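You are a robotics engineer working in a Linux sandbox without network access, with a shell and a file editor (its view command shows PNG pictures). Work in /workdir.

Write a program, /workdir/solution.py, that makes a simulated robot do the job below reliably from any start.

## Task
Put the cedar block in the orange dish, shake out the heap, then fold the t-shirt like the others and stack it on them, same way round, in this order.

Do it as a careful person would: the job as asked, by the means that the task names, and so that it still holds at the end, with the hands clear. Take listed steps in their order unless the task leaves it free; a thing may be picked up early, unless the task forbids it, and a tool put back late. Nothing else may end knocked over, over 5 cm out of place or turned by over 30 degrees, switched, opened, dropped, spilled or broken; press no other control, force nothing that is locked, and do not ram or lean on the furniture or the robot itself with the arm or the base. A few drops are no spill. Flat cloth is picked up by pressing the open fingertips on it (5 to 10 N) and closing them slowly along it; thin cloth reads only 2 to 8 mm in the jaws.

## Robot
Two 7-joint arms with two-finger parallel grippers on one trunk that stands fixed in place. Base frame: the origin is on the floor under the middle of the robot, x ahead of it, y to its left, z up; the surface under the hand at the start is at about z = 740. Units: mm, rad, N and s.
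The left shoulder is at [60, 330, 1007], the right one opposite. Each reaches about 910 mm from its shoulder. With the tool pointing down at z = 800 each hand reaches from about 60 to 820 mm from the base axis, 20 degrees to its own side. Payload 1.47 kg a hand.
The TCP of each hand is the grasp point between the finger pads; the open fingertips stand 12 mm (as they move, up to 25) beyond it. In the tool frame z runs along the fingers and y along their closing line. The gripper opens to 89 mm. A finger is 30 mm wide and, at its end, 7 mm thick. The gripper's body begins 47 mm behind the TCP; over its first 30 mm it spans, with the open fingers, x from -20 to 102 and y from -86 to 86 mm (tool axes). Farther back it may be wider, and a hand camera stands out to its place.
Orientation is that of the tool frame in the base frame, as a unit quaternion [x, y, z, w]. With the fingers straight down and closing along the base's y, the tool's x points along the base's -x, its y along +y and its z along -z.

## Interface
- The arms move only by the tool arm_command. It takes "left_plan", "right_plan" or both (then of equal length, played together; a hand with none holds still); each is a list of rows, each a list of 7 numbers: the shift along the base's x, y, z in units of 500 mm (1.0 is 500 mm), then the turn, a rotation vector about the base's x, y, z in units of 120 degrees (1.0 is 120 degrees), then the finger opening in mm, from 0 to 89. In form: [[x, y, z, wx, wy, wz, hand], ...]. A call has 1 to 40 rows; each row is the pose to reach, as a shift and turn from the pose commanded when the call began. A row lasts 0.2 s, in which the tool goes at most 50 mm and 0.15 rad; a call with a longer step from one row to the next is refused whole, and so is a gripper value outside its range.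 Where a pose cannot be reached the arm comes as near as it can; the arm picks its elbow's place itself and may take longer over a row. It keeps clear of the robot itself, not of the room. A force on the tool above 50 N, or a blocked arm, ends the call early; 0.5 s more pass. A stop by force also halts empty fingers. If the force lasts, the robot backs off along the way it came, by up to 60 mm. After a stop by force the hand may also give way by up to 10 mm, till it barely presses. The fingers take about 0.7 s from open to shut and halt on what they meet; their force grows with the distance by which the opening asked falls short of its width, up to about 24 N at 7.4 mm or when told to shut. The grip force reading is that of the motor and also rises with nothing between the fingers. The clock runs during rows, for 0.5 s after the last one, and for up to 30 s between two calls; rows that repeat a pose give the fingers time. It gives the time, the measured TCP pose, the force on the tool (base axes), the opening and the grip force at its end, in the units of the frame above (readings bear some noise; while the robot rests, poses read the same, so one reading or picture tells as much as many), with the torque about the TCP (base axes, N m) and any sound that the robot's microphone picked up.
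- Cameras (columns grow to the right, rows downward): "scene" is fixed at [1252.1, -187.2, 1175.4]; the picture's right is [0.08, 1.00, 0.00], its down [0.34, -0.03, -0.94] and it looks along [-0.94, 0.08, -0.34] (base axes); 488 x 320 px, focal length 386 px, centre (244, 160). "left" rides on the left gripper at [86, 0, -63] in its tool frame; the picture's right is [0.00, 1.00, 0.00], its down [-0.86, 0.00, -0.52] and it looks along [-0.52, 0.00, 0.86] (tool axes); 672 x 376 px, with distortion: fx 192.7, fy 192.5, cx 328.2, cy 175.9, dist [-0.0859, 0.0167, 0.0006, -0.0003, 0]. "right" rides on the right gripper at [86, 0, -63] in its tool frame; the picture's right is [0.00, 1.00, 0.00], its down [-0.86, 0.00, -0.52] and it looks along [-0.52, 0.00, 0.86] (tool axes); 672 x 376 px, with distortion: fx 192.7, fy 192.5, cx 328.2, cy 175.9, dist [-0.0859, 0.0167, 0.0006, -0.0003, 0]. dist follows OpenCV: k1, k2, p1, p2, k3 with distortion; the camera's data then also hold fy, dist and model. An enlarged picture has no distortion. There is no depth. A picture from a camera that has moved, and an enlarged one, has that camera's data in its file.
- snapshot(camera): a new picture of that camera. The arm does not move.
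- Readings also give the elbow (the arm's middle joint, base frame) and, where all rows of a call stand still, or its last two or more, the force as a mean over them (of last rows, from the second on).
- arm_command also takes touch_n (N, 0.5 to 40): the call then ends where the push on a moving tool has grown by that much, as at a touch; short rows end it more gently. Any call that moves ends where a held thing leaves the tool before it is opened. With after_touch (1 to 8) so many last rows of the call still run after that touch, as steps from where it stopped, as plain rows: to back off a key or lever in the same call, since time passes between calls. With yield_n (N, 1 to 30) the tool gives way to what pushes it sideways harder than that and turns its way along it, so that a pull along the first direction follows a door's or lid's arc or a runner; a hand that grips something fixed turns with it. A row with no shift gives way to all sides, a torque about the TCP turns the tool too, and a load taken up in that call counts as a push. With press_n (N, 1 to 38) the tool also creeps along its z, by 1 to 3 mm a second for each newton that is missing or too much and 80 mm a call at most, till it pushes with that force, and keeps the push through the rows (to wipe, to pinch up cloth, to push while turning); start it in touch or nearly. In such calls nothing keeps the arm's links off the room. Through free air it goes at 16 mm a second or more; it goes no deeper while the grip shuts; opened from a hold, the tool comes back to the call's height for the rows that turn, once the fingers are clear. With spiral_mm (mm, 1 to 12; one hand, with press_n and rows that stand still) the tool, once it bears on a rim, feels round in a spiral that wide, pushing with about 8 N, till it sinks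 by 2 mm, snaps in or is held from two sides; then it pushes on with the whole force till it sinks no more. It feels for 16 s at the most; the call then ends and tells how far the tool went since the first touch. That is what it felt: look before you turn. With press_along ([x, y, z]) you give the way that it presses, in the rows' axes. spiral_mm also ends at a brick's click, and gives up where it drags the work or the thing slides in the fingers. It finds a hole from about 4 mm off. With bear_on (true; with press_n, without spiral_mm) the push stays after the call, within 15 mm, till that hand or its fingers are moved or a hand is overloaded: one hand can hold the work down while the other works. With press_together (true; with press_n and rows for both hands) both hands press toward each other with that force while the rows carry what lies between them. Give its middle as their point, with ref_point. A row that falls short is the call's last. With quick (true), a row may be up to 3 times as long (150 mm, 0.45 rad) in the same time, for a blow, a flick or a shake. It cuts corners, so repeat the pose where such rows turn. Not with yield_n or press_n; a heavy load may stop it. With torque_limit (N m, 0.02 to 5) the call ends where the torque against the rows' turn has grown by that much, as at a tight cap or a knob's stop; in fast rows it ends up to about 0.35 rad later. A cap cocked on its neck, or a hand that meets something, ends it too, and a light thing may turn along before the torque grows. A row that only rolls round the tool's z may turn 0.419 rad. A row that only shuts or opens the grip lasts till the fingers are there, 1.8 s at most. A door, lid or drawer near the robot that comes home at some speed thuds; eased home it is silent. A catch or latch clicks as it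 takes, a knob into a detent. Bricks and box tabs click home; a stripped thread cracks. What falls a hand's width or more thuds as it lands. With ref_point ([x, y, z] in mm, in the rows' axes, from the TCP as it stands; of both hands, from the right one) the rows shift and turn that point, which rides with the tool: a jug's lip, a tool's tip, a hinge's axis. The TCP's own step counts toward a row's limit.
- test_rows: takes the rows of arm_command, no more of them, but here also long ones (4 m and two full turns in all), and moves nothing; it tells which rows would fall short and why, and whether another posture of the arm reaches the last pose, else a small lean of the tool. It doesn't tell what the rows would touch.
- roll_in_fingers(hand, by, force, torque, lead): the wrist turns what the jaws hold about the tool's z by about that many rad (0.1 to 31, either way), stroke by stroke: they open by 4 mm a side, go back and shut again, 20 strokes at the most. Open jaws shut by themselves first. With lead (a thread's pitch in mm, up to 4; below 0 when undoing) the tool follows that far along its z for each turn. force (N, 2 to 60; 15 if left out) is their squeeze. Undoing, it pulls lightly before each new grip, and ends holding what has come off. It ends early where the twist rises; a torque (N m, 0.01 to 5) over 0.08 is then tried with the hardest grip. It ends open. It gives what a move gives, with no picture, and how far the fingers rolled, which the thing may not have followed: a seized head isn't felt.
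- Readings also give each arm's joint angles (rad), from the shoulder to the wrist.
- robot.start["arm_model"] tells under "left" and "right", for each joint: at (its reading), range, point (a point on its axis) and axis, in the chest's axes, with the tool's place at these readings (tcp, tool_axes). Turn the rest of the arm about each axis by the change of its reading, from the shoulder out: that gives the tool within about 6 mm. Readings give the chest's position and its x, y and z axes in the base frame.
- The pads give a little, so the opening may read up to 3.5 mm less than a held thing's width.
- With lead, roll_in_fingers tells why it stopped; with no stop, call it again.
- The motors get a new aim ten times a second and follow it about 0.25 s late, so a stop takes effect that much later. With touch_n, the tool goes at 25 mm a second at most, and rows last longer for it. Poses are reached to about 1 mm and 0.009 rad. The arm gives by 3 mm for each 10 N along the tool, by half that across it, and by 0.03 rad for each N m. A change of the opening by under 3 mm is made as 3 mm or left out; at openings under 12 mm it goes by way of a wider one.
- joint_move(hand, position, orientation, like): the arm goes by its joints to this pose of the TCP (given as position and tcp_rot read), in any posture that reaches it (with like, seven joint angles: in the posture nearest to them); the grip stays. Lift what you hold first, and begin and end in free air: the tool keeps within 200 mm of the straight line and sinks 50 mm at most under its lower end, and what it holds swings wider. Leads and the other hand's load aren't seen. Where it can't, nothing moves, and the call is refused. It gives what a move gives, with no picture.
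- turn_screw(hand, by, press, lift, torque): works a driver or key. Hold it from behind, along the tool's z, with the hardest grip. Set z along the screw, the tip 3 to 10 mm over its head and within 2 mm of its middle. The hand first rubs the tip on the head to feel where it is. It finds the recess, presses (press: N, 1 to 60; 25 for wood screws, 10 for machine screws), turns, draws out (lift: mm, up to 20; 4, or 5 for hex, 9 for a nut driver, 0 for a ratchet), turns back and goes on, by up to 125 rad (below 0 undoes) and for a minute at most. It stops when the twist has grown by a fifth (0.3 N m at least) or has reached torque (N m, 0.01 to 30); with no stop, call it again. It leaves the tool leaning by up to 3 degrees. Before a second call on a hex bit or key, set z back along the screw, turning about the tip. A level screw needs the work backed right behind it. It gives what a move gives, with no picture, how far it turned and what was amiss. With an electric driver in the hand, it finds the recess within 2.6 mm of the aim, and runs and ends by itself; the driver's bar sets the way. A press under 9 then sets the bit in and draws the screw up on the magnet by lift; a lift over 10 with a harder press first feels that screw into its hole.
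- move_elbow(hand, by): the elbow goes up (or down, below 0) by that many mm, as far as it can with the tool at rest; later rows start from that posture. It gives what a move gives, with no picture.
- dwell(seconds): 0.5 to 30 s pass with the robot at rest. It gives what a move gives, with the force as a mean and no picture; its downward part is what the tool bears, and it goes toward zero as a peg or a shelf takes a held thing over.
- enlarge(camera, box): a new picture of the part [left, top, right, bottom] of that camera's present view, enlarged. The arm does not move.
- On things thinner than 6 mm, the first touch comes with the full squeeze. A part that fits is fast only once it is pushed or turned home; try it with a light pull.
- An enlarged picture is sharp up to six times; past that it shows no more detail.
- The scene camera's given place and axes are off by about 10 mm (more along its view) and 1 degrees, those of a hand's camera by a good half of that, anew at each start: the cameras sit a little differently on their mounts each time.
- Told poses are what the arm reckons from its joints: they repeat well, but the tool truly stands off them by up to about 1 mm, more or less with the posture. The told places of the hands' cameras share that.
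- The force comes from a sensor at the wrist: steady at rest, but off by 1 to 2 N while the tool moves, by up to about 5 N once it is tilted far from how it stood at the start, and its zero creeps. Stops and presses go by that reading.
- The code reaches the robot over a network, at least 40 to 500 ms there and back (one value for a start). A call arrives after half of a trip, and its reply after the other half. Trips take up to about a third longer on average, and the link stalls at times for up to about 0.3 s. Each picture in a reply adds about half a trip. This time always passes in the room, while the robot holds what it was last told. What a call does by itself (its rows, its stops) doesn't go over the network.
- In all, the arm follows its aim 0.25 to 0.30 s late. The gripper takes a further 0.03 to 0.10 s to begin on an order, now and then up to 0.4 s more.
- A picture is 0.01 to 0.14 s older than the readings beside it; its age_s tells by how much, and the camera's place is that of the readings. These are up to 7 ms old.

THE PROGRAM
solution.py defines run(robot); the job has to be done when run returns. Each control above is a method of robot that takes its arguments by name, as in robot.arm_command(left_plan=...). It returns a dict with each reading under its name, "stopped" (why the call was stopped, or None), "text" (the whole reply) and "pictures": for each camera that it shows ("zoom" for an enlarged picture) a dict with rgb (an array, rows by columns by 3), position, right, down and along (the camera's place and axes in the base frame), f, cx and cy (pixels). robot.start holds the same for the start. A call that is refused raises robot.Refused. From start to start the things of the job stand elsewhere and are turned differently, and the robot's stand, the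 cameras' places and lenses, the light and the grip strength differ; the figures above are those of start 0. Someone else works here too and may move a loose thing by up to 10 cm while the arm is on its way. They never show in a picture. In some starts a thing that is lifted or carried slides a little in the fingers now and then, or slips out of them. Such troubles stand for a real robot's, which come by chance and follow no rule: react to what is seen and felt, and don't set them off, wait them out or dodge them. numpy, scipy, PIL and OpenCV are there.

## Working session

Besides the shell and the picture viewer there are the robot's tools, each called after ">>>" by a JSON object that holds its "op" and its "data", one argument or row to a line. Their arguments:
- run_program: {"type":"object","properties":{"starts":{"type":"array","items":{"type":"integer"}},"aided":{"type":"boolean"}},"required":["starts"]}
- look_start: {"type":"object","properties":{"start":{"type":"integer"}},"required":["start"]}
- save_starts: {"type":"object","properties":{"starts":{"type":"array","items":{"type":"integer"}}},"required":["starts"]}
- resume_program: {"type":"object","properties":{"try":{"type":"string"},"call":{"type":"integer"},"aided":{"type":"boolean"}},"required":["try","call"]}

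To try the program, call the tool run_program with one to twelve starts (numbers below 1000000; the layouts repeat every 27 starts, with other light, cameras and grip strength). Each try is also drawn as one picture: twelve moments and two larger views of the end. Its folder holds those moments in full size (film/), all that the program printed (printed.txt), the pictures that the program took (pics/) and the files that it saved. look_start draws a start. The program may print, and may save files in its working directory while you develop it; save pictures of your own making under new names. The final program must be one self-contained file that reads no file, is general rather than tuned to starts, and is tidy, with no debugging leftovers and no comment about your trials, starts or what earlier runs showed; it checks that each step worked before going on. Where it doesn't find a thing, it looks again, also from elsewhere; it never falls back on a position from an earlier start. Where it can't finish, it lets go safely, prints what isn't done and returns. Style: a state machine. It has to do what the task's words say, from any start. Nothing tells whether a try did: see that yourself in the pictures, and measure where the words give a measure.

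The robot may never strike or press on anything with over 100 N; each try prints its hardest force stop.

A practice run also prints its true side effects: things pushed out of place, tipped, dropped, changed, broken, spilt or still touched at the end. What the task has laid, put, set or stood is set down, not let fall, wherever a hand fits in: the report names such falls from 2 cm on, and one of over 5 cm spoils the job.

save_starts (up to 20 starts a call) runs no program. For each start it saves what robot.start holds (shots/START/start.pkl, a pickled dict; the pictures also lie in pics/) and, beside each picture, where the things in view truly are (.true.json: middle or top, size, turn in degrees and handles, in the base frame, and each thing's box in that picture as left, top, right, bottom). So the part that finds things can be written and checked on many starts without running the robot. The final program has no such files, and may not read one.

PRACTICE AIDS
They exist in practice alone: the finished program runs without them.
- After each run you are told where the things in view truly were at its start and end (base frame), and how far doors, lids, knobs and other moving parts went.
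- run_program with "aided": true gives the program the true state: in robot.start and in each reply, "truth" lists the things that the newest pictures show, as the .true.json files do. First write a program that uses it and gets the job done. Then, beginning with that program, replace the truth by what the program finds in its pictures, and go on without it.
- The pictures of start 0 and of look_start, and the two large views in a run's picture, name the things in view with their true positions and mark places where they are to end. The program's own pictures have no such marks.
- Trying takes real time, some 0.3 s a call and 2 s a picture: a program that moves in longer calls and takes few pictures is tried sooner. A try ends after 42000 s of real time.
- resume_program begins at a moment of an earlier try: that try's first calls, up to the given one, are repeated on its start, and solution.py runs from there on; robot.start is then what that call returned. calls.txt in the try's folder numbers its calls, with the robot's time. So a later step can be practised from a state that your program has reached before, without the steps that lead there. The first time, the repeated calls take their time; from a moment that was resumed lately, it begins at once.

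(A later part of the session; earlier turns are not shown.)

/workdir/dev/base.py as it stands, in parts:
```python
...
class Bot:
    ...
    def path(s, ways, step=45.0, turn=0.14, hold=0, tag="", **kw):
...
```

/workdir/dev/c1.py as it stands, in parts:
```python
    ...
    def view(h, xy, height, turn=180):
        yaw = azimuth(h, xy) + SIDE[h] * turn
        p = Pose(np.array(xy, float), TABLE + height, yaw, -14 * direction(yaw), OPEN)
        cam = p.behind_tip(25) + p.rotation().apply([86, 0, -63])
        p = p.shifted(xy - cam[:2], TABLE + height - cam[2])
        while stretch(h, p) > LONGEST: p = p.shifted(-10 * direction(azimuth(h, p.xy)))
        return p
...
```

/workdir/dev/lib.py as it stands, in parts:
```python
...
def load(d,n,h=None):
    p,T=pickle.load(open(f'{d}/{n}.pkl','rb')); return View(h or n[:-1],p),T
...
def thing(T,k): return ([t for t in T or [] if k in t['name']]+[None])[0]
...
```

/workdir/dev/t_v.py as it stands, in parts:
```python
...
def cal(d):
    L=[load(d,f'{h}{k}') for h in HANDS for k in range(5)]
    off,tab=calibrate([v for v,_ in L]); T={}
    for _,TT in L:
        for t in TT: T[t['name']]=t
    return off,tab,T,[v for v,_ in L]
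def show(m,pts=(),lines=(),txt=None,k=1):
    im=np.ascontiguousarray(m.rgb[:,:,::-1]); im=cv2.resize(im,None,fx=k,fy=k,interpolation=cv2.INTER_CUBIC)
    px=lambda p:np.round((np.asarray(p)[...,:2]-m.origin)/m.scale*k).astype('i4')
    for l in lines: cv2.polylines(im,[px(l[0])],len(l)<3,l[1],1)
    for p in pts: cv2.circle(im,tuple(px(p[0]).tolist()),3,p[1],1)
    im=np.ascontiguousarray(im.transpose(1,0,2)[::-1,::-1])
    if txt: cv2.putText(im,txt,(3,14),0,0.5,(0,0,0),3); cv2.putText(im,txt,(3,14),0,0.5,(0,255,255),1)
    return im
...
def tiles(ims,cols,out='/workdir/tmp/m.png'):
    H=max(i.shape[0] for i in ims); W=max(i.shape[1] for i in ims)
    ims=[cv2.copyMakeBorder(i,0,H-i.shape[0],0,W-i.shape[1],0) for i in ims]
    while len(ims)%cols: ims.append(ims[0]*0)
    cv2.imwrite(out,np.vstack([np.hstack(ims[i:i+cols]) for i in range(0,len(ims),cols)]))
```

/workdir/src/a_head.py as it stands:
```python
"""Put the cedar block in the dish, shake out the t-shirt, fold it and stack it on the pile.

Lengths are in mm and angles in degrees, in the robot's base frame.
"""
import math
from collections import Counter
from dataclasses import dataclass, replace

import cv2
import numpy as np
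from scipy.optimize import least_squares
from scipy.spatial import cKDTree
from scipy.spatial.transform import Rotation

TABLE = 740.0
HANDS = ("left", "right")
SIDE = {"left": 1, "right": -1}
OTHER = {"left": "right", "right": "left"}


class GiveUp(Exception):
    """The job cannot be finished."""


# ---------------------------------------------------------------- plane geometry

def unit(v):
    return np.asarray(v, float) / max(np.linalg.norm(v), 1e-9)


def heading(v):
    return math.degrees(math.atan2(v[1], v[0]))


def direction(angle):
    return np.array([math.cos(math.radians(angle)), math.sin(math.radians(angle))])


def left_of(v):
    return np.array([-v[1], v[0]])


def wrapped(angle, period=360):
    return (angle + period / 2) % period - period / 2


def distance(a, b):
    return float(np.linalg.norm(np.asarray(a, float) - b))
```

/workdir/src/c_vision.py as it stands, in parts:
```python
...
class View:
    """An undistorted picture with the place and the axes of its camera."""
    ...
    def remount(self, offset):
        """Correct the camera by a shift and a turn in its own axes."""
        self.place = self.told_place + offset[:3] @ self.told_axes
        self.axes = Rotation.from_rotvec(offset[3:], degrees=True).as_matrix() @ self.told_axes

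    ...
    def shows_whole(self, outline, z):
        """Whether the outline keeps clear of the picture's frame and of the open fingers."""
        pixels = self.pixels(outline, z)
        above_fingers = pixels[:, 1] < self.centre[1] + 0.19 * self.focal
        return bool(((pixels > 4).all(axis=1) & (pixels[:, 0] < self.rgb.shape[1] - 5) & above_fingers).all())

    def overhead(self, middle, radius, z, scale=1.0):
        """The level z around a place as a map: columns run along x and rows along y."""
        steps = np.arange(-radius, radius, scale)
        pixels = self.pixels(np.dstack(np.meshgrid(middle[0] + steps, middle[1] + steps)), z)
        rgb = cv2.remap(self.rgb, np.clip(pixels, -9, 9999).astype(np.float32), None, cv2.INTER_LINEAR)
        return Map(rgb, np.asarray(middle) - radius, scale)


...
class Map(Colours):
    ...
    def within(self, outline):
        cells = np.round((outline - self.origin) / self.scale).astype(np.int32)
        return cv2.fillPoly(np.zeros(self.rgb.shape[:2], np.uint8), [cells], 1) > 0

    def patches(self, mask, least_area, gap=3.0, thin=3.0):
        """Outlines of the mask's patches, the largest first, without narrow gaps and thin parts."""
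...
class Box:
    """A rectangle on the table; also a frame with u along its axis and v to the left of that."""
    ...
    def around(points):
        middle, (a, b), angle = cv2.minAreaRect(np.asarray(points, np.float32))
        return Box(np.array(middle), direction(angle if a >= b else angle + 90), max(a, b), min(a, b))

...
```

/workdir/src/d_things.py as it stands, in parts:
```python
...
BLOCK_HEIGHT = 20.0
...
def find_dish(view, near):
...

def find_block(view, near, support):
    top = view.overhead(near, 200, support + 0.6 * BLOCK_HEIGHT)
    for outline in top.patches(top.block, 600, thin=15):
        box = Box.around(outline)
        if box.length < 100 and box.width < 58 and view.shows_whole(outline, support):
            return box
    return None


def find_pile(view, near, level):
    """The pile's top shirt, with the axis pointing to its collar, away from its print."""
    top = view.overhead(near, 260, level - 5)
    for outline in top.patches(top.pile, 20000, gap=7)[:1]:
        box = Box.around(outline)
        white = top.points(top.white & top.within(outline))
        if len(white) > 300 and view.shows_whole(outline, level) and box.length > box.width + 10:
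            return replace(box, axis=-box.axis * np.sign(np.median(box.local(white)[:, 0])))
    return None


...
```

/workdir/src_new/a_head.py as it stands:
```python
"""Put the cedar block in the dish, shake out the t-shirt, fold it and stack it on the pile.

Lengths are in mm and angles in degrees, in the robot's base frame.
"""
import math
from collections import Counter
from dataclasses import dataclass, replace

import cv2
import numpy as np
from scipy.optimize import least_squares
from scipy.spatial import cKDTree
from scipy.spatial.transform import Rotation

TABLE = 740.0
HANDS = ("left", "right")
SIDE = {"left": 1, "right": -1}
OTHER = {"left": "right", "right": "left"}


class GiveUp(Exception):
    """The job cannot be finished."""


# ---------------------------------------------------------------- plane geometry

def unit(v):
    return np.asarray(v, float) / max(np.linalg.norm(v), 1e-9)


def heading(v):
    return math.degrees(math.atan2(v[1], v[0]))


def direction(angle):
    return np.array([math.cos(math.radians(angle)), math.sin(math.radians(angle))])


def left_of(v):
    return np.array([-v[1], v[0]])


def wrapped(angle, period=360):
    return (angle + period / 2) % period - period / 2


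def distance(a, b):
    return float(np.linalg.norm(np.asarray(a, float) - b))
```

```bash
cd /workdir && cat src/e_job.py; cat src/z_debug.py; cat build.sh; cat dev/lib.py
```

```text
# ---------------------------------------------------------------- handling cloth

PINCH_OPENING = 40.0
EDGE_INSET = 9.0                               # the outer finger lands beside the cloth
GRIP_DEPTH = EDGE_INSET + PINCH_OPENING / 2    # this much of an edge ends up between the jaws
FOLD_AT_SHOULDER, FOLD_AT_HEM = 100.0, 72.0    # half widths at which the sides are turned in
CUFF_OFFSET = 35.0
HEM_FIRST = False
HEM_SHORT_OF_COLLAR = 35.0
SCOOP_TILT, SCOOP_DEPTH = 35.0, 22.0


def tip_recess(opening):
    """How far the fingertips draw back as they open."""
    return float(np.interp(opening, [30, 45, 60, 75, 89], [0.0, 1.6, 4.0, 7.8, 12.9]))


def pinch_pose(hand, place, closing, middle=180, level=TABLE + 2):
    """Open fingertips on either side of a place. They lean, across the closing line, only if the arm needs it."""
    upright = Pose(place, level, closing_yaw(hand, place, closing, middle), grip=PINCH_OPENING)
    pose = upright
    for _ in range(2):
        lean = within_reach(hand, pose.but(lean=(0, 0)), left_of(closing)).lean
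        angle = math.radians(np.linalg.norm(lean))
        # A leaning finger lands on its corner, half its width from its middle.
        pose = upright.but(lean=lean).shifted(15 * min(1.0, angle / 0.2) * math.cos(angle) * unit(lean), 15 * math.sin(angle))
    return pose


def corner_pinch(hand, cloth, index):
    """A pinch of a corner: over its longer edge, or else as the arm gets there most upright."""
    tip = cloth.outline[index]
    edges = sorted(cloth.edges_at(index), key=lambda edge: -edge[1])
    inward = unit(edges[0][0] + edges[1][0])
    options = []
    for along, _ in edges:
        across = left_of(along) * np.sign(left_of(along) @ inward)
        options.append(pinch_pose(hand, tip + 20 * along + 8 * across, across))
    options.append(pinch_pose(hand, tip + 27 * inward, left_of(direction(azimuth(hand, tip)))))
    return min(zip(options, (0, 14, 10)), key=lambda o: np.linalg.norm(o[0].lean) + o[1] + out_of_reach(hand, o[0]))[0]


def mirrored(point, on_line, along):
    across = left_of(along)
    return point - 2 * across * (across @ (point - on_line))


def arc(start, end, height):
    """Poses on a half ellipse from one pose over to another."""
    count = max(6, int(distance(start.xy, end.xy) / 21))
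    parts = np.arange(1, count + 1) / count
    return [start.toward(end, t).but(xy=start.toward(end, (1 - math.cos(math.pi * t)) / 2).xy).shifted(dz=height * math.sin(math.pi * t))
            for t in parts]


class Hands:
    """What the hands do with cloth."""

    def __init__(self, arms):
        self.arms = arms

    def pinch(self, poses):
        """Press the open fingertips on the cloth and close them along it. True if every hand has cloth."""
        self.arms.make_room(*poses)
        self.arms.approach({hand: pose.shifted(dz=40) for hand, pose in poses.items()})
        self.arms.move({hand: [pose.shifted(dz=20), pose.shifted(dz=8), pose] for hand, pose in poses.items()})
        self.arms.move({hand: [self.arms.pose[hand].but(grip=pose.grip * part) for part in (1, 0.8, 0.6, 0.4, 0.2, 0, 0)]
                        for hand, pose in poses.items()}, press_n=7, press_along=[0, 0, -1])
        if self.arms.holding(*poses):
            return True
        self.let_go(list(poses), np.zeros(2))
        return False

    def let_go(self, hands, onward, length=40.0):
        """Open a little and stroke the end of the cloth flat on the way out."""
        def way(pose):
            return [pose, pose.shifted(0.5 * length * onward), pose.shifted(length * onward, 6), pose.shifted((length + 8) * onward, 45)]

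        self.arms.move({hand: way(self.arms.pose[hand].but(grip=22.0)) for hand in hands}, step=22)

    def turn_in(self, pose, hand, inward, natural, natural_inward, on_line, along, land=16.0):
        """Pinch an edge and lay it over a fold line, where its natural place has its mirror image."""
        if not self.pinch({hand: pose}):
            return False
        goal = mirrored(natural + PINCH_OPENING / 2 * natural_inward, on_line, along)
        onward = -mirrored(natural_inward, np.zeros(2), along)
        turn = wrapped(heading(-onward) - heading(inward), 180)
        start = self.arms.pose[hand].but(z=pose.z)
        end = Pose(goal, TABLE + land, start.yaw + turn, -20 * onward)
        self.arms.move({hand: arc(start, within_reach(hand, end), 0.35 * distance(start.xy, goal))})
        held = self.arms.holding(hand)
        self.let_go([hand], onward)
        return held

    def scoop(self, hand, edge, inward, yaw):
        """Slide the lower finger under a folded edge and close on all its layers."""
        sine, cosine = math.sin(math.radians(SCOOP_TILT)), math.cos(math.radians(SCOOP_TILT))

        def pose(depth, opening, lift=0.0):
            return Pose(edge + (depth + opening / 2 * cosine) * inward, TABLE + (opening / 2 + 7) * sine + lift, yaw,
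                        SCOOP_TILT * inward, opening)

        self.arms.make_room(hand)
        self.arms.approach({hand: pose(-16, 36, 12)})
        self.arms.move({hand: [pose(-16, 36, -8)]}, step=4, touch_n=2)
        lift = self.arms.pose[hand].z - pose(0, 36).z
        self.arms.move({hand: [pose(SCOOP_DEPTH, 36, lift)]}, step=10)
        closing = [pose(SCOOP_DEPTH, opening, lift + 1) for opening in (28, 20, 12)]
        self.arms.move({hand: closing + [pose(SCOOP_DEPTH, 6, lift + 1).but(grip=0.0)]}, rest=1)
        return self.arms.holding(hand)

    def spread(self, hand, place, across, level):
        """Smooth out a pleat by opening the fingertips on it."""
        pose = Pose(place, level + 30, closing_yaw(hand, place, across), grip=30.0)
        self.arms.approach({hand: pose})
        self.arms.move({hand: [pose.but(z=level)]}, step=5, touch_n=2)
        touch = self.arms.pose[hand]
        self.arms.move({hand: [touch.but(grip=g).shifted(dz=-tip_recess(g)) for g in np.linspace(38, OPEN, 7)]
                        + [touch.but(grip=OPEN).shifted(dz=dz) for dz in (15, 55)]})


# ---------------------------------------------------------------- the job

class Job:
    """The state machine. Each state looks, acts, and returns the state that comes next."""

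    STEPS = ("putting the block in the dish", "shaking out the heap", "folding the t-shirt", "stacking the t-shirt")
    TRIES = 6

    def __init__(self, robot):
        self.arms = Arms(robot)
        self.hands = Hands(self.arms)
        self.eyes = Eyes(robot, self.arms)
        self.steps_done = 0
        self.pile_level = TABLE + 46
        self.pile = self.dish = self.block = self.shirt_at = self.frame = None

    def run(self, state):
        visits = Counter()
        while state is not None:
            visits[state] += 1
            if visits[state] > self.TRIES:
                raise GiveUp(f"{state.__name__.replace('_', ' ')} failed too often")
            state = state()

    # What several states need.

    def see_pile(self):
        self.pile = self.eyes.locate("pile", lambda view, near: find_pile(view, near, self.pile_level), self.pile and self.pile.middle)

    def see_shirt(self, level=TABLE + 3, height=560.0, hand=None):
        cloth = self.eyes.locate("shirt", lambda view, near: Cloth.find(view, near, level), self.shirt_at, height, hand)
        self.shirt_at = cloth.middle
        return cloth

    def near_end(self, margin):
        """The x nearest to the robot at which cloth is laid."""
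        return max(self.eyes.table.corners()[:, 0].min() + margin, 235.0)

    def lane(self, *parts):
        """The y nearest the robot's middle at which parts (x from, x to, half width) lie free on the table."""
        ys = np.arange(-600.0, 600.0, 5)
        sides = self.eyes.table.corners()[:, 1]
        room = np.minimum(ys - sides.min(), sides.max() - ys) - max(part[2] for part in parts) + 15
        for corners in (self.pile.corners(25), self.dish.corners()):
            low, high = corners.min(axis=0), corners.max(axis=0)
            for start, end, half in parts:
                if start < high[0] and end > low[0]:
                    room = np.minimum(room, np.maximum(low[1] - ys, ys - high[1]) - half)
        return ys[np.argmin(abs(ys) + 20 * np.maximum(30 - room, 0))]

    def abreast(self, x, y, z, half_span):
        """Both hands side by side, with their jaws closing along x."""
        poses = {}
        for hand in HANDS:
            xy = np.array([x, y + SIDE[hand] * half_span])
            yaw = self.arms.pose[hand].yaw
            poses[hand] = Pose(xy, z, 90.0 * SIDE[hand] * (1 if abs(yaw - azimuth(hand, xy) * 0.5) < 200 else 3))
        return poses

    def both(self, *stations, **options):
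        self.arms.move({hand: [station[hand] for station in stations] for hand in HANDS}, **options)

    def shake(self, dx, dz):
        rest = dict(self.arms.pose)
        flick = {hand: pose.shifted((dx, 0), dz) for hand, pose in rest.items()}
        self.both(flick, rest, flick, rest, rest, step=135, quick=True)

    # The states.

    def survey(self):
        for hand in HANDS:
            self.arms.unwind(hand)
        self.eyes.survey()
        self.see_pile()
        return self.find_block

    def find_block(self):
        def on_its_support(view, near):
            block = find_block(view, near, self.pile_level)
            if block and self.pile.beyond(block.middle) < 10:
                return block, self.pile_level
            block = find_block(view, near, TABLE + 3)
            return block and (block, TABLE + 3)

        self.dish = self.eyes.locate("dish", find_dish, self.dish and self.dish.middle, 380.0)
        self.block, self.support = self.eyes.locate("block", on_its_support, self.block and self.block.middle, 380.0)
        if self.dish.beyond(self.block.corners()).max() < 0:
            self.steps_done = 1
            self.see_pile()
            return self.take_heap
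        return self.move_block

    def move_block(self):
        arms, block, dish = self.arms, self.block, self.dish
        hand = nearer_hand(block.middle, dish.middle)
        grip = Pose(block.middle, self.support + BLOCK_HEIGHT + 12, closing_yaw(hand, block.middle, left_of(block.axis)), grip=block.width + 24)
        arms.make_room(hand)
        arms.approach({hand: grip})
        arms.move({hand: [grip.but(z=self.support - 15)]}, step=5, touch_n=2)
        touched = arms.pose[hand].z + tip_recess(grip.grip)
        if touched > self.support + 0.6 * BLOCK_HEIGHT:
            return self.find_block
        held = grip.but(z=touched + 4, grip=max(block.width - 16, 0))
        arms.move({hand: [held.but(grip=grip.grip), held]}, rest=2)
        if arms.width(hand) < held.grip + 3:
            arms.move({hand: [held.but(grip=grip.grip)]})
            return self.find_block
        if self.support > TABLE + BLOCK_HEIGHT:
            self.pile_level = touched
        yaw = held.yaw + wrapped(heading(dish.axis) - heading(block.axis), 180)
        over = held.but(xy=dish.middle, z=self.pile_level + 20, yaw=yaw_near(hand, dish.middle, yaw, 180, 180))
        if arms.move({hand: [held.but(z=over.z), over, over.but(z=TABLE + 26)]}):
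            arms.move({hand: [over.but(z=TABLE)]}, step=4, touch_n=3)
            self.block = replace(block, middle=dish.middle)
        free = arms.pose[hand].but(grip=min(arms.width(hand) + 11, OPEN))
        arms.move({hand: [free, free, free.shifted(dz=40)]})
        return self.find_block

    def take_heap(self):
        """Pinch the two corners of the heap that lie farthest apart."""
        cloth = self.see_shirt(TABLE + 2, 480.0)
        corners = cloth.farthest_corners()
        poses = {hand: corner_pinch(hand, cloth, corners[hand]) for hand in HANDS}
        for hand in HANDS:
            if np.linalg.norm(poses[hand].lean) > 26 and nearer_hand(poses[hand].xy) != hand:
                self.hand_over(corner_pinch(OTHER[hand], cloth, corners[hand]), hand)
                return self.take_heap
        return self.shake_out if self.hands.pinch(poses) else self.take_heap

    def hand_over(self, pose, taker):
        """Draw a corner along the table to where the other hand gets at it."""
        giver = OTHER[taker]
        if self.hands.pinch({giver: pose}):
            onward = unit(SHOULDER[taker][:2] - pose.xy)
            end = pose.but(xy=SHOULDER[taker][:2] - 760 * onward, z=TABLE + 5, lean=(0, 0), grip=0.0)
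            self.arms.move({giver: [pose.but(grip=0.0).shifted(10 * onward, 25), end.shifted(-15 * onward, 20), end]}, step=35)
            self.hands.let_go([giver], onward, 25.0)

    def shake_out(self):
        """Lift the shirt by the two corners, pull them apart, shake it and draw it out over the table."""
        arms, x = self.arms, self.near_end(45)
        y = self.lane((x - 40, x + 140, 250), (x, x + 430, 170))
        start = dict(arms.pose)
        half = max(distance(start["left"].xy, start["right"].xy) / 2, 180.0)
        up = self.abreast(x + 300, y, 1080.0, half)
        halfway = {hand: start[hand].toward(up[hand], 0.4).but(z=960.0) for hand in HANDS}
        self.both({hand: pose.shifted(dz=70) for hand, pose in start.items()}, halfway, up)
        if arms.holding(*HANDS):
            self.both({hand: arms.pose[hand].shifted((0, SIDE[hand] * (300 - half))) for hand in HANDS}, step=5, touch_n=3)
            half = distance(arms.pose["left"].xy, arms.pose["right"].xy) / 2 - 5
            self.both(self.abreast(x + 330, y, 1075.0, half))
            self.shake(0, 110)
        self.both(*(self.abreast(x + dx, y, z, half) for dx, z in ((400, 1050), (60, 800), (0, 760))))
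        self.hands.let_go(HANDS, np.array([-1.0, 0.0]), 20.0)
        self.shirt_at = np.array([x + 140, y])
        return self.judge_shirt

    def judge_shirt(self):
        """See how the shirt lies and choose what it needs next."""
        self.cloth = self.see_shirt()
        self.frame = self.cloth.lying_open()
        if self.frame and not self.cloth.shows_print and all(self.cloth.cuff(self.frame, side) for side in (1, -1)):
            self.steps_done = 2
            return self.fold_sides
        self.frame = self.cloth.hem() or self.frame and replace(self.frame, width=2 * HEM_CORNER[1])
        return self.lay_flat if self.frame else self.take_heap

    def hem_pinches(self, cloth, hem, inset, middle):
        """A pinch for each hand near one end of a hem."""
        places = []
        for side in (1, -1):
            v = side * (hem.width / 2 - inset)
            while depth_in(cloth.outline, hem.world(EDGE_INSET + 12, v)) < 10 and abs(v) > 62:
                v -= 3 * side
            places.append(hem.world(cloth.ends(hem, v, 10)[0] + EDGE_INSET, v))
        places.sort(key=lambda place: -place[1])
        return {hand: pinch_pose(hand, place, hem.axis, middle, TABLE + 3) for hand, place in zip(HANDS, places)}

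    def lay_flat(self):
        """Hang the shirt by its hem, shake it and lay it on its front."""
        arms, x = self.arms, self.near_end(30)
        poses = self.hem_pinches(self.cloth, self.frame, 18, 150)
        if not self.hands.pinch(poses):
            return self.judge_shirt
        y = self.lane((x + 230, x + 400, 245), (x, x + 500, 175))
        half = distance(poses["left"].xy, poses["right"].xy) / 2 - 2
        start = dict(arms.pose)
        up = self.abreast(x + 360, y, 1215.0, half)
        halfway = {hand: start[hand].toward(up[hand], 0.5).shifted(50 * self.frame.axis) for hand in HANDS}
        self.both({hand: pose.shifted(dz=55) for hand, pose in start.items()}, halfway, up)
        self.shake(-60, 0)
        stations = ((500, 1195), (390, 1095), (280, 995), (170, 893), (75, 800), (GRIP_DEPTH + 12, 760), (GRIP_DEPTH, 746))
        self.both(*(self.abreast(x + dx, y, z, half) for dx, z in stations))
        self.hands.let_go(HANDS, np.array([-1.0, 0.0]))
        self.shirt_at = np.array([x + 220, y])
        return self.judge_shirt

    def fold_sides(self):
        """Turn each side in by its cuff."""
        frame, cloth = self.frame, self.cloth
        for side in (-1, 1):
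            on_line = frame.world(SHOULDER_POINT[0], side * FOLD_AT_SHOULDER)
            along = unit(on_line - frame.world(0, side * FOLD_AT_HEM))
            if HEM_FIRST:
                inward = -side * left_of(frame.axis)
                edge = cloth.sides(frame, 30)[side < 0]
                place = frame.world(25, edge) + EDGE_INSET * inward
                hand = nearer_hand(place)
                self.hands.turn_in(pinch_pose(hand, place, inward), hand, inward, frame.world(25, side * HEM_CORNER[1]) + EDGE_INSET * inward, inward, on_line, along, 10.0)
                cloth = self.see_shirt(hand=hand)
            cuff = cloth.cuff(frame, side)
            if cuff is None:
                return self.judge_shirt
            tip, down_cuff = cuff
            inward = left_of(down_cuff) * np.sign(left_of(down_cuff) @ (frame.world(400) - tip))
            place = tip + CUFF_OFFSET * down_cuff + EDGE_INSET * inward
            natural_tip, natural_low = (frame.world(u, side * v) for u, v in (CUFF_TIP, CUFF_LOW))
            natural_inward = side * left_of(unit(natural_low - natural_tip))
            natural = natural_tip + CUFF_OFFSET * unit(natural_low - natural_tip) + EDGE_INSET * natural_inward
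            hand = nearer_hand(place, mirrored(natural, on_line, along))
            if not self.hands.turn_in(pinch_pose(hand, place, inward), hand, inward, natural, natural_inward, on_line, along):
                return self.judge_shirt
            cloth = self.see_shirt(TABLE + 6, hand=hand)
        self.cloth = cloth
        return self.fold_in_half

    def fold_in_half(self):
        """Lay the hem over to just short of the collar."""
        cloth, frame = self.cloth, self.frame
        left, right = cloth.sides(frame, 35)
        hem = Box(frame.world(0, (left + right) / 2), frame.axis, 0.0, left - right)
        poses = self.hem_pinches(cloth, hem, 22, 270)
        if not self.hands.pinch(poses):
            self.cloth = self.see_shirt(TABLE + 6)
            return self.fold_in_half
        collar = frame.local(cloth.outline)[:, 0].max()
        goal = frame.world(collar - HEM_SHORT_OF_COLLAR - GRIP_DEPTH, np.mean(cloth.sides(frame, 350)))
        half = distance(poses["left"].xy, poses["right"].xy) / 2
        ways = {}
        for hand, pose in poses.items():
            end = pose.but(xy=goal + np.sign(hem.local(pose.xy)[1]) * half * left_of(frame.axis), z=TABLE + 26, lean=(0, 0), grip=0.0)
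            ways[hand] = arc(pose.but(grip=0.0), within_reach(hand, end), 125.0)
        count = min(map(len, ways.values()))
        self.arms.move({hand: way[-count:] for hand, way in ways.items()})
        self.hands.let_go(HANDS, frame.axis)
        self.shirt_at = frame.world(320)
        return self.stack

    def stack(self):
        """Take the folded shirt by its fold, turn it round and lay it on the pile, collar first."""
        arms = self.arms
        self.see_pile()
        pile, level = self.pile, self.pile_level
        cloth = self.see_shirt(TABLE + 12, 450.0)
        self.steps_done = 3
        frame = replace(self.frame, middle=cloth.middle)
        v = np.mean(cloth.sides(frame, -60))
        fold, _ = cloth.ends(frame, v)
        length = frame.local(cloth.outline)[:, 0].max() - fold
        edge, hang = frame.world(fold, v), length - SCOOP_DEPTH
        landing, end = pile.world(length / 2), pile.world(SCOOP_DEPTH - 3 - length / 2)
        hand = nearer_hand(edge, landing)
        turn = wrapped(heading(pile.axis) - heading(frame.axis) + 180, 180)
        options = [(closing_yaw(hand, edge, frame.axis, middle), way) for middle in (90, 270) for way in (-360, -180, 0, 180, 360)
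                   if abs(wrapped(turn + way - heading(pile.axis) + heading(frame.axis))) > 90]
        yaw, way = min(options, key=lambda o: max(abs(SIDE[hand] * (y - azimuth(hand, xy)) - 180)
                                                  for y, xy in ((o[0], edge), (o[0] + turn + o[1], landing), (o[0] + turn + o[1], end))))
        if not self.hands.scoop(hand, edge, frame.axis, yaw):
            self.hands.let_go([hand], -frame.axis)
            return self.stack
        held, top = arms.pose[hand], level + hang + 35
        rise = [held.but(xy=edge + (SCOOP_DEPTH + u) * frame.axis, z=z, lean=lean * frame.axis)
                for u, z, lean in ((15, 820, 25), (80, 910, 10), (150, top, 0))]
        over = Pose(landing + 8 * pile.axis, top, yaw + turn + way)
        arms.move({hand: rise + [over]}, rest=2)
        if not arms.holding(hand):
            return self.judge_shirt
        down = [over.but(xy=landing + t * (end - landing), z=level + 10 + (1 - s) * (hang - 6), lean=lean * pile.axis)
                for t, s, lean in ((0, 0, 0), (0.2, 0.27, 8), (0.6, 0.66, 20), (0.87, 0.92, 28), (1, 1, 30))]
        arms.move({hand: down}, step=25)
        self.hands.let_go([hand], -pile.axis, 36.0)
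        self.shirt_at = pile.middle
        return self.smooth

    def smooth(self):
        cloth = self.see_shirt(self.pile_level + 12, 420.0)
        frame = replace(self.pile, middle=cloth.middle)
        collar = frame.local(cloth.outline)[:, 0].max()
        place = frame.world(collar - 48, np.mean(cloth.sides(frame, collar - 45)))
        self.hands.spread(nearer_hand(place), place, left_of(frame.axis), self.pile_level)
        return self.check

    def check(self):
        self.see_shirt(self.pile_level + 12, 420.0)
        self.steps_done = 4
        self.arms.make_room()
        return None


def run(robot):
    job = Job(robot)
    try:
        job.run(job.survey)
    except (GiveUp, robot.Refused) as reason:
        print(f"Not done: {', '.join(job.STEPS[job.steps_done:])} ({reason})")


# ======== development only
import pickle, time, os, re, traceback
START = int((re.findall(r"start(\d+)", os.getcwd()) or [0])[0])
T0 = time.time(); STATE = {"n": 0, "truth": None, "name": ""}
def log(*a):
    with open("log.txt", "a") as f: print(*a, file=f)
def fmt(p): return str(np.round(p.vector()).astype(int).tolist()).replace(" ", "")
def shirt_truth(T):
    t = [t for t in T or [] if "pink" in t["name"]]
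    return {k: t[0][k] for k in ("own_corners", "neck", "lies_open", "top_z")} if t else None
_note0 = Arms._note
def _note(self, r, grips):
    _note0(self, r, grips)
    log(f"  t={r['time']:.1f} R{time.time()-T0:.0f}", *[f"{h[0]}{fmt(self.pose[h])} w{self.width(h)} F{np.round(r[h+'_contact_force']).astype(int).tolist()}" for h in (grips or HANDS)],
        (r["stopped"] or "")[:75], *[l[:200] for l in r["text"].split("\n") if "reach" in l or "Sound" in l or "sound" in l])
Arms._note = _note
def _picture(self, hand, box):
    r = self.robot.enlarge(camera=hand, box=box); p = r["pictures"]["zoom"]
    view = View(hand, p); view.remount(self.offsets[hand])
    STATE["n"] += 1; name = f"v{STATE['n']:02d}_{STATE['name']}"
    if box != self.WIDE or self.table is not None:
        pickle.dump((p, r.get("truth"), hand, self.offsets[hand]), open(name + ".pkl", "wb")); log("  view", name, hand, shirt_truth(r.get("truth")) or "")
    return view
Eyes.picture = _picture
def _wrap(name):
    f = getattr(Job, name)
    def g(self):
        STATE["name"] = name; STATE["n"] += 1
        log(f"== {name} t={self.arms.reply['time']:.1f} R{time.time()-T0:.0f} calls={STATE.get('calls')}")
        keep = {k: v for k, v in vars(self).items() if k not in ("arms", "hands", "eyes", "cloth")}
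        keep = {k: (("Box", vars(v)) if isinstance(v, Box) else v) for k, v in keep.items()}
        pickle.dump((name, keep, self.eyes.offsets, self.eyes.table and vars(self.eyes.table)), open(f"s{STATE['n']:02d}_{name}.state", "wb"))
        return f(self)
    g.__name__ = name; setattr(Job, name, g)
for _n in [n for n, f in vars(Job).items() if callable(f) and f.__code__.co_argcount == 1 and not n.startswith(("see_", "_")) and n not in ("give_up",)]: _wrap(_n)
class Counted:
    def __init__(s, r): s.r = r; s.start = r.start; s.Refused = r.Refused; STATE["calls"] = 0
    def __getattr__(s, n):
        def f(**k):
            STATE["calls"] += 1
            return getattr(s.r, n)(**k)
        return f
def restore(job, path):
    name, keep, job.eyes.offsets, table = pickle.load(open(path, "rb"))
    job.eyes.table = Box(**table)
    for k, v in keep.items(): setattr(job, k, Box(**v[1]) if isinstance(v, tuple) and v and isinstance(v[0], str) else v)
    for h in HANDS:
        if job.arms.reply[h + "_gripper_force"] > 10: job.arms.pose[h] = job.arms.pose[h].but(grip=0.0)
    return getattr(job, name)
_run0 = run
def run(robot):
    if "setup" in globals(): setup()
    if "resume" in globals(): return resume(Job(Counted(robot)))
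    _run0(Counted(robot))
#!/bin/bash
cd /workdir; cat src/a_head.py src/b_arms.py src/c_vision.py src/d_things.py src/e_job.py > tmp/clean.py
if [ "$1" = clean ]; then cp tmp/clean.py solution.py; else cat tmp/clean.py src/z_debug.py $1 > solution.py; fi
python3 -c "import ast;ast.parse(open('solution.py').read())"
import sys,glob,pickle,time,os
os.system('cd /workdir; cat src/a_head.py src/b_arms.py src/c_vision.py src/d_things.py src/e_job.py > tmp/clean.py')
exec(compile(open('/workdir/tmp/clean.py').read(),'/workdir/tmp/clean.py','exec'))
np.set_printoptions(precision=1,suppress=True,linewidth=200)
def load(d,n,h=None):
    p,T=pickle.load(open(f'{d}/{n}.pkl','rb')); return View(h or n[:-1],p),T
def loadv(f):
    p,T,h,off=pickle.load(open(f,'rb')); v=View(h,p); v.remount(off); return v,T
def loads(f):
    name,keep,off,table=pickle.load(open(f,'rb'))
    return {k:(Box(**v[1]) if isinstance(v,tuple) and v and isinstance(v[0],str) else v) for k,v in keep.items()}
def thing(T,k): return ([t for t in T or [] if k in t['name']]+[None])[0]
exec(open('/workdir/dev/t_v.py').read().split('\n',1)[1])
```

```bash
cd /workdir && cat dev/t_v.py; ls runs | tail -30; ls runs/016_start0; ls runs/008* | head -40
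```

```text
exec(open('/workdir/dev/t_cal.py').read().split("if __name__")[0])
def cal(d):
    L=[load(d,f'{h}{k}') for h in HANDS for k in range(5)]
    off,tab=calibrate([v for v,_ in L]); T={}
    for _,TT in L:
        for t in TT: T[t['name']]=t
    return off,tab,T,[v for v,_ in L]
def show(m,pts=(),lines=(),txt=None,k=1):
    im=np.ascontiguousarray(m.rgb[:,:,::-1]); im=cv2.resize(im,None,fx=k,fy=k,interpolation=cv2.INTER_CUBIC)
    px=lambda p:np.round((np.asarray(p)[...,:2]-m.origin)/m.scale*k).astype('i4')
    for l in lines: cv2.polylines(im,[px(l[0])],len(l)<3,l[1],1)
    for p in pts: cv2.circle(im,tuple(px(p[0]).tolist()),3,p[1],1)
    im=np.ascontiguousarray(im.transpose(1,0,2)[::-1,::-1])
    if txt: cv2.putText(im,txt,(3,14),0,0.5,(0,0,0),3); cv2.putText(im,txt,(3,14),0,0.5,(0,255,255),1)
    return im
def corners(b): return b.world(np.array([1,1,-1,-1])*b.length/2,np.array([1,-1,-1,1])*b.width/2)
def tiles(ims,cols,out='/workdir/tmp/m.png'):
    H=max(i.shape[0] for i in ims); W=max(i.shape[1] for i in ims)
    ims=[cv2.copyMakeBorder(i,0,H-i.shape[0],0,W-i.shape[1],0) for i in ims]
    while len(ims)%cols: ims.append(ims[0]*0)
    cv2.imwrite(out,np.vstack([np.hstack(ims[i:i+cols]) for i in range(0,len(ims),cols)]))
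002_start1
004_start0
005_start0
006_start0
006_start13
006_start19
006_start3
007_start13
008_start13
009_start13
010_start13
011_start13
012_start13
013_start13
014_start13
015_start13
016_start0
016_start11
016_start14
016_start15
016_start19
016_start20
016_start22
016_start24
016_start26
016_start3
016_start8
016_start9
calls.txt
dish.pkl
done.pkl
film
film.png
heap.pkl
hover.pkl
left0.pkl
left1.pkl
left2.pkl
left3.pkl
left4.pkl
log.txt
pics
pile.pkl
pile2.pkl
printed.txt
right0.pkl
right1.pkl
right2.pkl
right3.pkl
right4.pkl
solution.py
calls.txt
film
film.png
l1.pkl
l4.pkl
l4z.pkl
pics
printed.txt
r1.pkl
r4.pkl
r4z.pkl
s1.pkl
s2.pkl
s3.pkl
s4.pkl
solution.py
```

```bash
cd /workdir && cat > dev/t_dish.py <<'EOF'
exec(open('/workdir/dev/lib.py').read())
ims=[]
for s in (0,3,11,14,20,22,26):
    d=f'runs/016_start{s}'
    off,tab,T0,_=cal(d)
    p,T=pickle.load(open(d+'/done.pkl','rb'))
    best=None
    for h in HANDS:
        v=View(h,p); v.remount(off[h])
        dish=thing(T,'dish'); c=np.array(dish.get('centre') or dish.get('top'))[:2]
        b=find_dish(v,c)
        if b is not None and (best is None or distance(b.middle,c)<best[0]): best=(distance(b.middle,c),v,b,c)
    _,v,b,c=best
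    m=v.overhead(c,80,TABLE+20,0.5)
    print(s,thing(T,'block'),b)
    ims.append(show(m,txt=str(s)))
    red, green, blue = cv2.split(np.log(cv2.GaussianBlur(m.rgb.astype(np.float32), (0, 0), 0.8) + 8))
    hue=np.degrees(np.arctan2(blue-green,red-green))
    m.rgb=cv2.applyColorMap(np.clip((hue+70)*4,0,255).astype('u1'),cv2.COLORMAP_JET)[:,:,::-1]
    ims.append(show(m))
tiles(ims,4)
EOF
python3 dev/t_dish.py
```

```text
0 {'name': 'cedar block', 'centre': [391.0, -540.0, 797.0], 'size': [70.0, 38.0, 20.0], 'yaw': 169.0, 'tilt': 0, 'foot_top_z': [787.0, 807.0]} Box(middle=array([ 575.6, -472. ]), axis=array([-0.,  1.]), length=122.41422271728516, width=92.08837890625)
3 {'name': 'cedar block', 'centre': [564.0, -399.0, 754.0], 'size': [70.0, 38.0, 20.0], 'yaw': -105.0, 'tilt': 0, 'foot_top_z': [744.0, 764.0]} Box(middle=array([ 565.9, -398.2]), axis=array([0.3, 1. ]), length=121.61677551269531, width=91.85672760009766)
11 {'name': 'cedar block', 'centre': [668.0, -305.0, 754.0], 'size': [70.0, 38.0, 20.0], 'yaw': -91.0, 'tilt': 0, 'foot_top_z': [744.0, 764.0]} Box(middle=array([ 668. , -306.5]), axis=array([0., 1.]), length=120.99998474121094, width=91.99998474121094)
14 {'name': 'cedar block', 'centre': [563.0, -242.0, 797.0], 'size': [70.0, 38.0, 20.0], 'yaw': -176.0, 'tilt': 0, 'foot_top_z': [787.0, 807.0]} Box(middle=array([ 717.6, -231.4]), axis=array([-0.,  1.]), length=122.06503295898438, width=92.11984252929688)
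20 {'name': 'cedar block', 'centre': [665.0, -330.0, 754.0], 'size': [70.0, 38.0, 20.0], 'yaw': 90.0, 'tilt': 0, 'foot_top_z': [744.0, 764.0]} Box(middle=array([ 667., -331.]), axis=array([0., 1.]), length=119.99998474121094, width=89.99998474121094)
22 {'name': 'cedar block', 'centre': [554.0, 0.0, 754.0], 'size': [70.0, 38.0, 20.0], 'yaw': -81.0, 'tilt': 0, 'foot_top_z': [744.0, 764.0]} Box(middle=array([554.5,  -0.3]), axis=array([-0.2,  1. ]), length=121.49085235595703, width=91.57023620605469)
26 {'name': 'cedar block', 'centre': [722.0, -259.0, 754.0], 'size': [70.0, 38.0, 20.0], 'yaw': -96.0, 'tilt': 0, 'foot_top_z': [744.0, 764.0]} Box(middle=array([ 722.2, -263.2]), axis=array([0.1, 1. ]), length=121.05143737792969, width=91.76264190673828)
```

View /workdir/tmp/m.png

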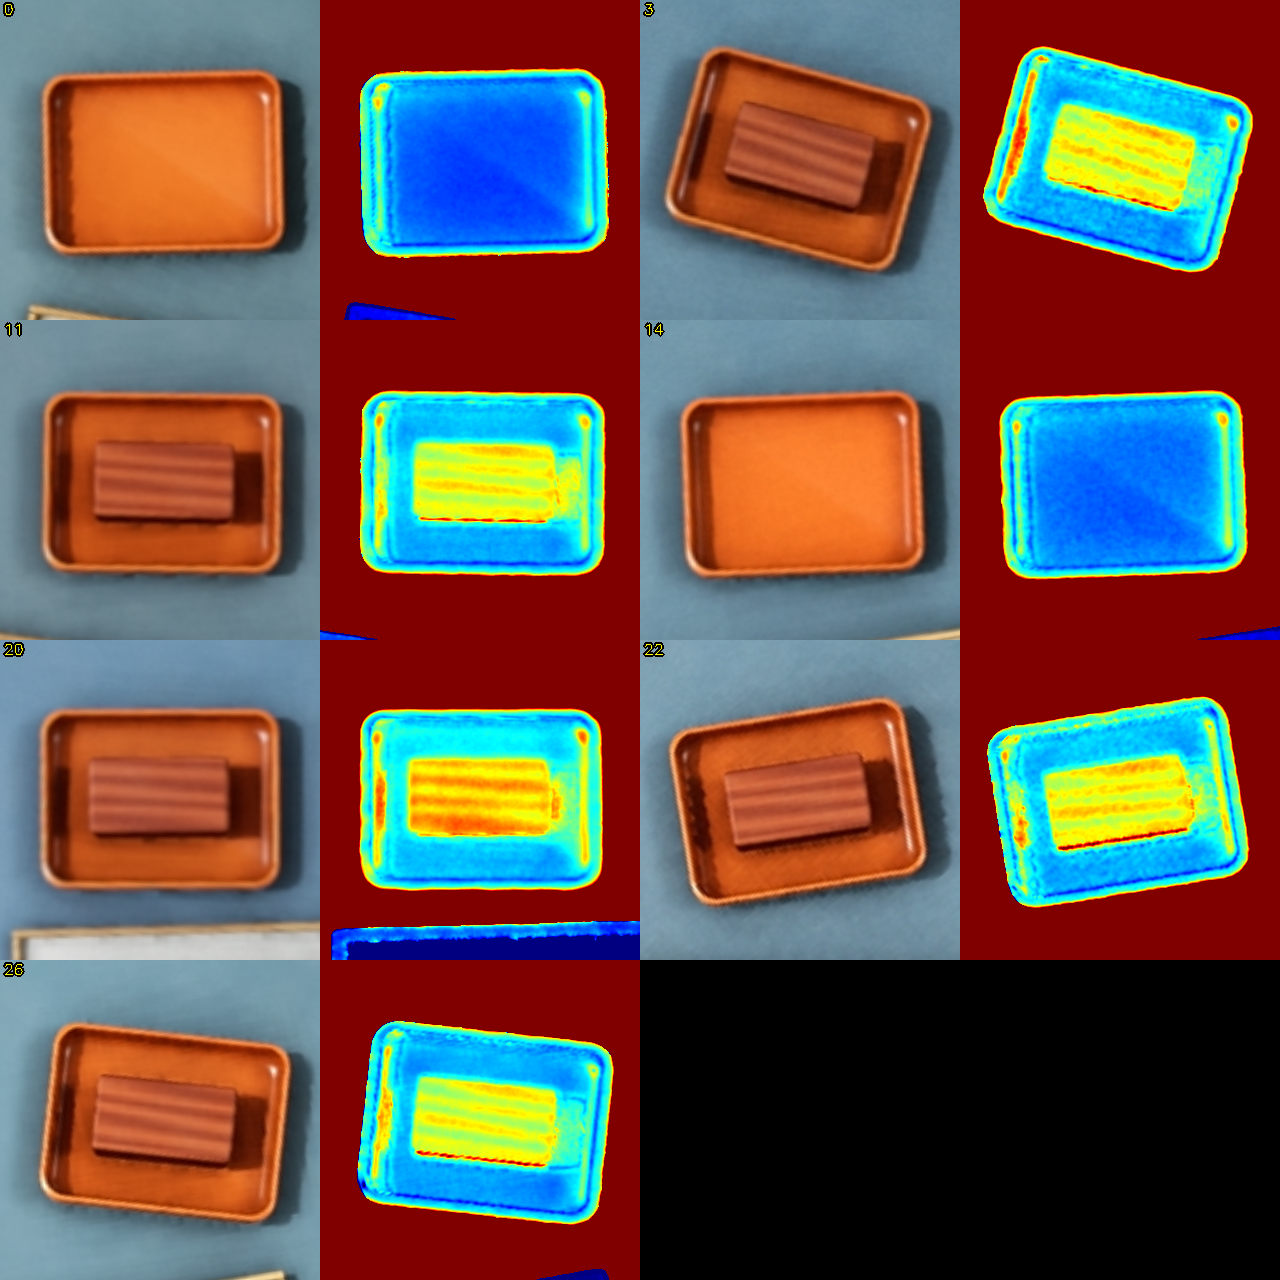

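```bash
cd /workdir && python3 - <<'EOF'
import re
p='src/d_things.py'; s=open(p).read()
old=s[s.index("def find_block"):s.index("def find_pile")]
new='''def find_block(view, near, support):
    top = view.overhead(near, 200, support + 0.7 * BLOCK_HEIGHT)
    for rough in top.patches(top.block, 900, thin=15):
        # Shadows in the dish have the block's hue, but less blue.
        blue = top.rgb[..., 2]
        wood = top.block & (blue > 0.68 * np.percentile(blue[top.within(rough)], 70))
        for outline in top.patches(wood & top.within(rough), 900, gap=5, thin=15)[:1]:
            box = Box.around(outline)
            if box.length < 100 and box.width < 58 and view.shows_whole(outline, support):
                return box
    return None


'''
s=s.replace(old,new); open(p,'w').write(s)
EOF
cat > dev/t_dish.py <<'EOF'
exec(open('/workdir/dev/lib.py').read())
C=pickle.load(open('tmp/cal016.pkl','rb')) if os.path.exists('tmp/cal016.pkl') else {}
for s in (0,3,11,14,20,22,26):
    d=f'runs/016_start{s}'
    if s not in C: C[s]=cal(d)[0]
    off=C[s]
    for n in ('done','pile','pile2','hover'):
        if not os.path.exists(f'{d}/{n}.pkl'): continue
        p,T=pickle.load(open(f'{d}/{n}.pkl','rb'))
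        bl=thing(T,'block')
        if not bl or 'centre' not in bl: continue
        out=[]
        for h in HANDS:
            v=View(h,p); v.remount(off[h])
            b=find_block(v,np.array(bl['centre'][:2])+(20,-20),bl['foot_top_z'][0])
            out.append(b and (np.round(b.middle-bl['centre'][:2]).tolist(),round(b.length),round(b.width),round(wrapped(heading(b.axis)-bl['yaw'],180))))
        print(s,n,out)
pickle.dump(C,open('tmp/cal016.pkl','wb'))
EOF
python3 dev/t_dish.py
```

```text
0 done [([3.0, -7.0], 69, 39, 0), ([-0.0, -0.0], 68, 39, 0)]
0 pile [([2.0, -7.0], 68, 36, 1), ([-1.0, -1.0], 68, 36, 1)]
0 pile2 [([3.0, -8.0], 69, 38, 0), ([1.0, -1.0], 69, 38, 0)]
0 hover [([3.0, -4.0], 69, 35, -1), ([-3.0, 1.0], 70, 36, -1)]
3 done [([4.0, -2.0], 69, 36, 1), ([3.0, 1.0], 69, 36, 0)]
3 pile [([1.0, -6.0], 68, 37, 0), ([0.0, -0.0], 67, 37, 0)]
3 pile2 [None, None]
3 hover [([2.0, -4.0], 70, 37, 0), ([-1.0, -0.0], 70, 37, 0)]
11 done [([-2.0, -5.0], 69, 35, 1), ([-0.0, -1.0], 68, 35, 0)]
11 pile [([-4.0, -6.0], 69, 37, 1), ([-1.0, -1.0], 68, 37, 2)]
11 pile2 [None, None]
11 hover [([-5.0, -3.0], 71, 37, 0), ([-2.0, -1.0], 70, 37, 1)]
14 done [([8.0, -8.0], 70, 38, 0), ([-1.0, -1.0], 69, 38, 0)]
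14 pile [([6.0, -8.0], 70, 37, 1), ([-1.0, -0.0], 69, 37, 1)]
14 pile2 [([11.0, -5.0], 69, 38, 1), ([0.0, -1.0], 69, 37, -1)]
14 hover [([7.0, -5.0], 72, 38, 0), ([-3.0, -1.0], 70, 37, -1)]
20 done [([-1.0, 8.0], 69, 38, 0), ([4.0, 2.0], 69, 37, 0)]
20 pile [([-4.0, 6.0], 67, 37, -1), ([0.0, -1.0], 68, 37, 1)]
20 pile2 [([0.0, 10.0], 69, 37, 0), ([5.0, 2.0], 69, 38, 0)]
20 hover [([-5.0, 7.0], 69, 37, 1), ([-1.0, 0.0], 70, 36, 0)]
22 done [([-4.0, 7.0], 72, 37, 0), ([0.0, 1.0], 69, 36, 0)]
22 pile [([-12.0, 4.0], 70, 37, 1), ([-1.0, 0.0], 68, 37, 1)]
22 pile2 [([1.0, 7.0], 72, 37, 0), ([3.0, 2.0], 70, 36, 0)]
22 hover [([-12.0, 10.0], 76, 40, -2), ([-3.0, 0.0], 70, 37, 1)]
26 done [([15.0, -6.0], 70, 36, 0), ([0.0, -2.0], 69, 36, 1)]
26 pile [([10.0, -4.0], 69, 37, 0), ([-2.0, -2.0], 69, 37, 2)]
26 pile2 [None, None]
26 hover [([7.0, -4.0], 70, 37, -1), ([-4.0, -2.0], 71, 37, -1)]
```

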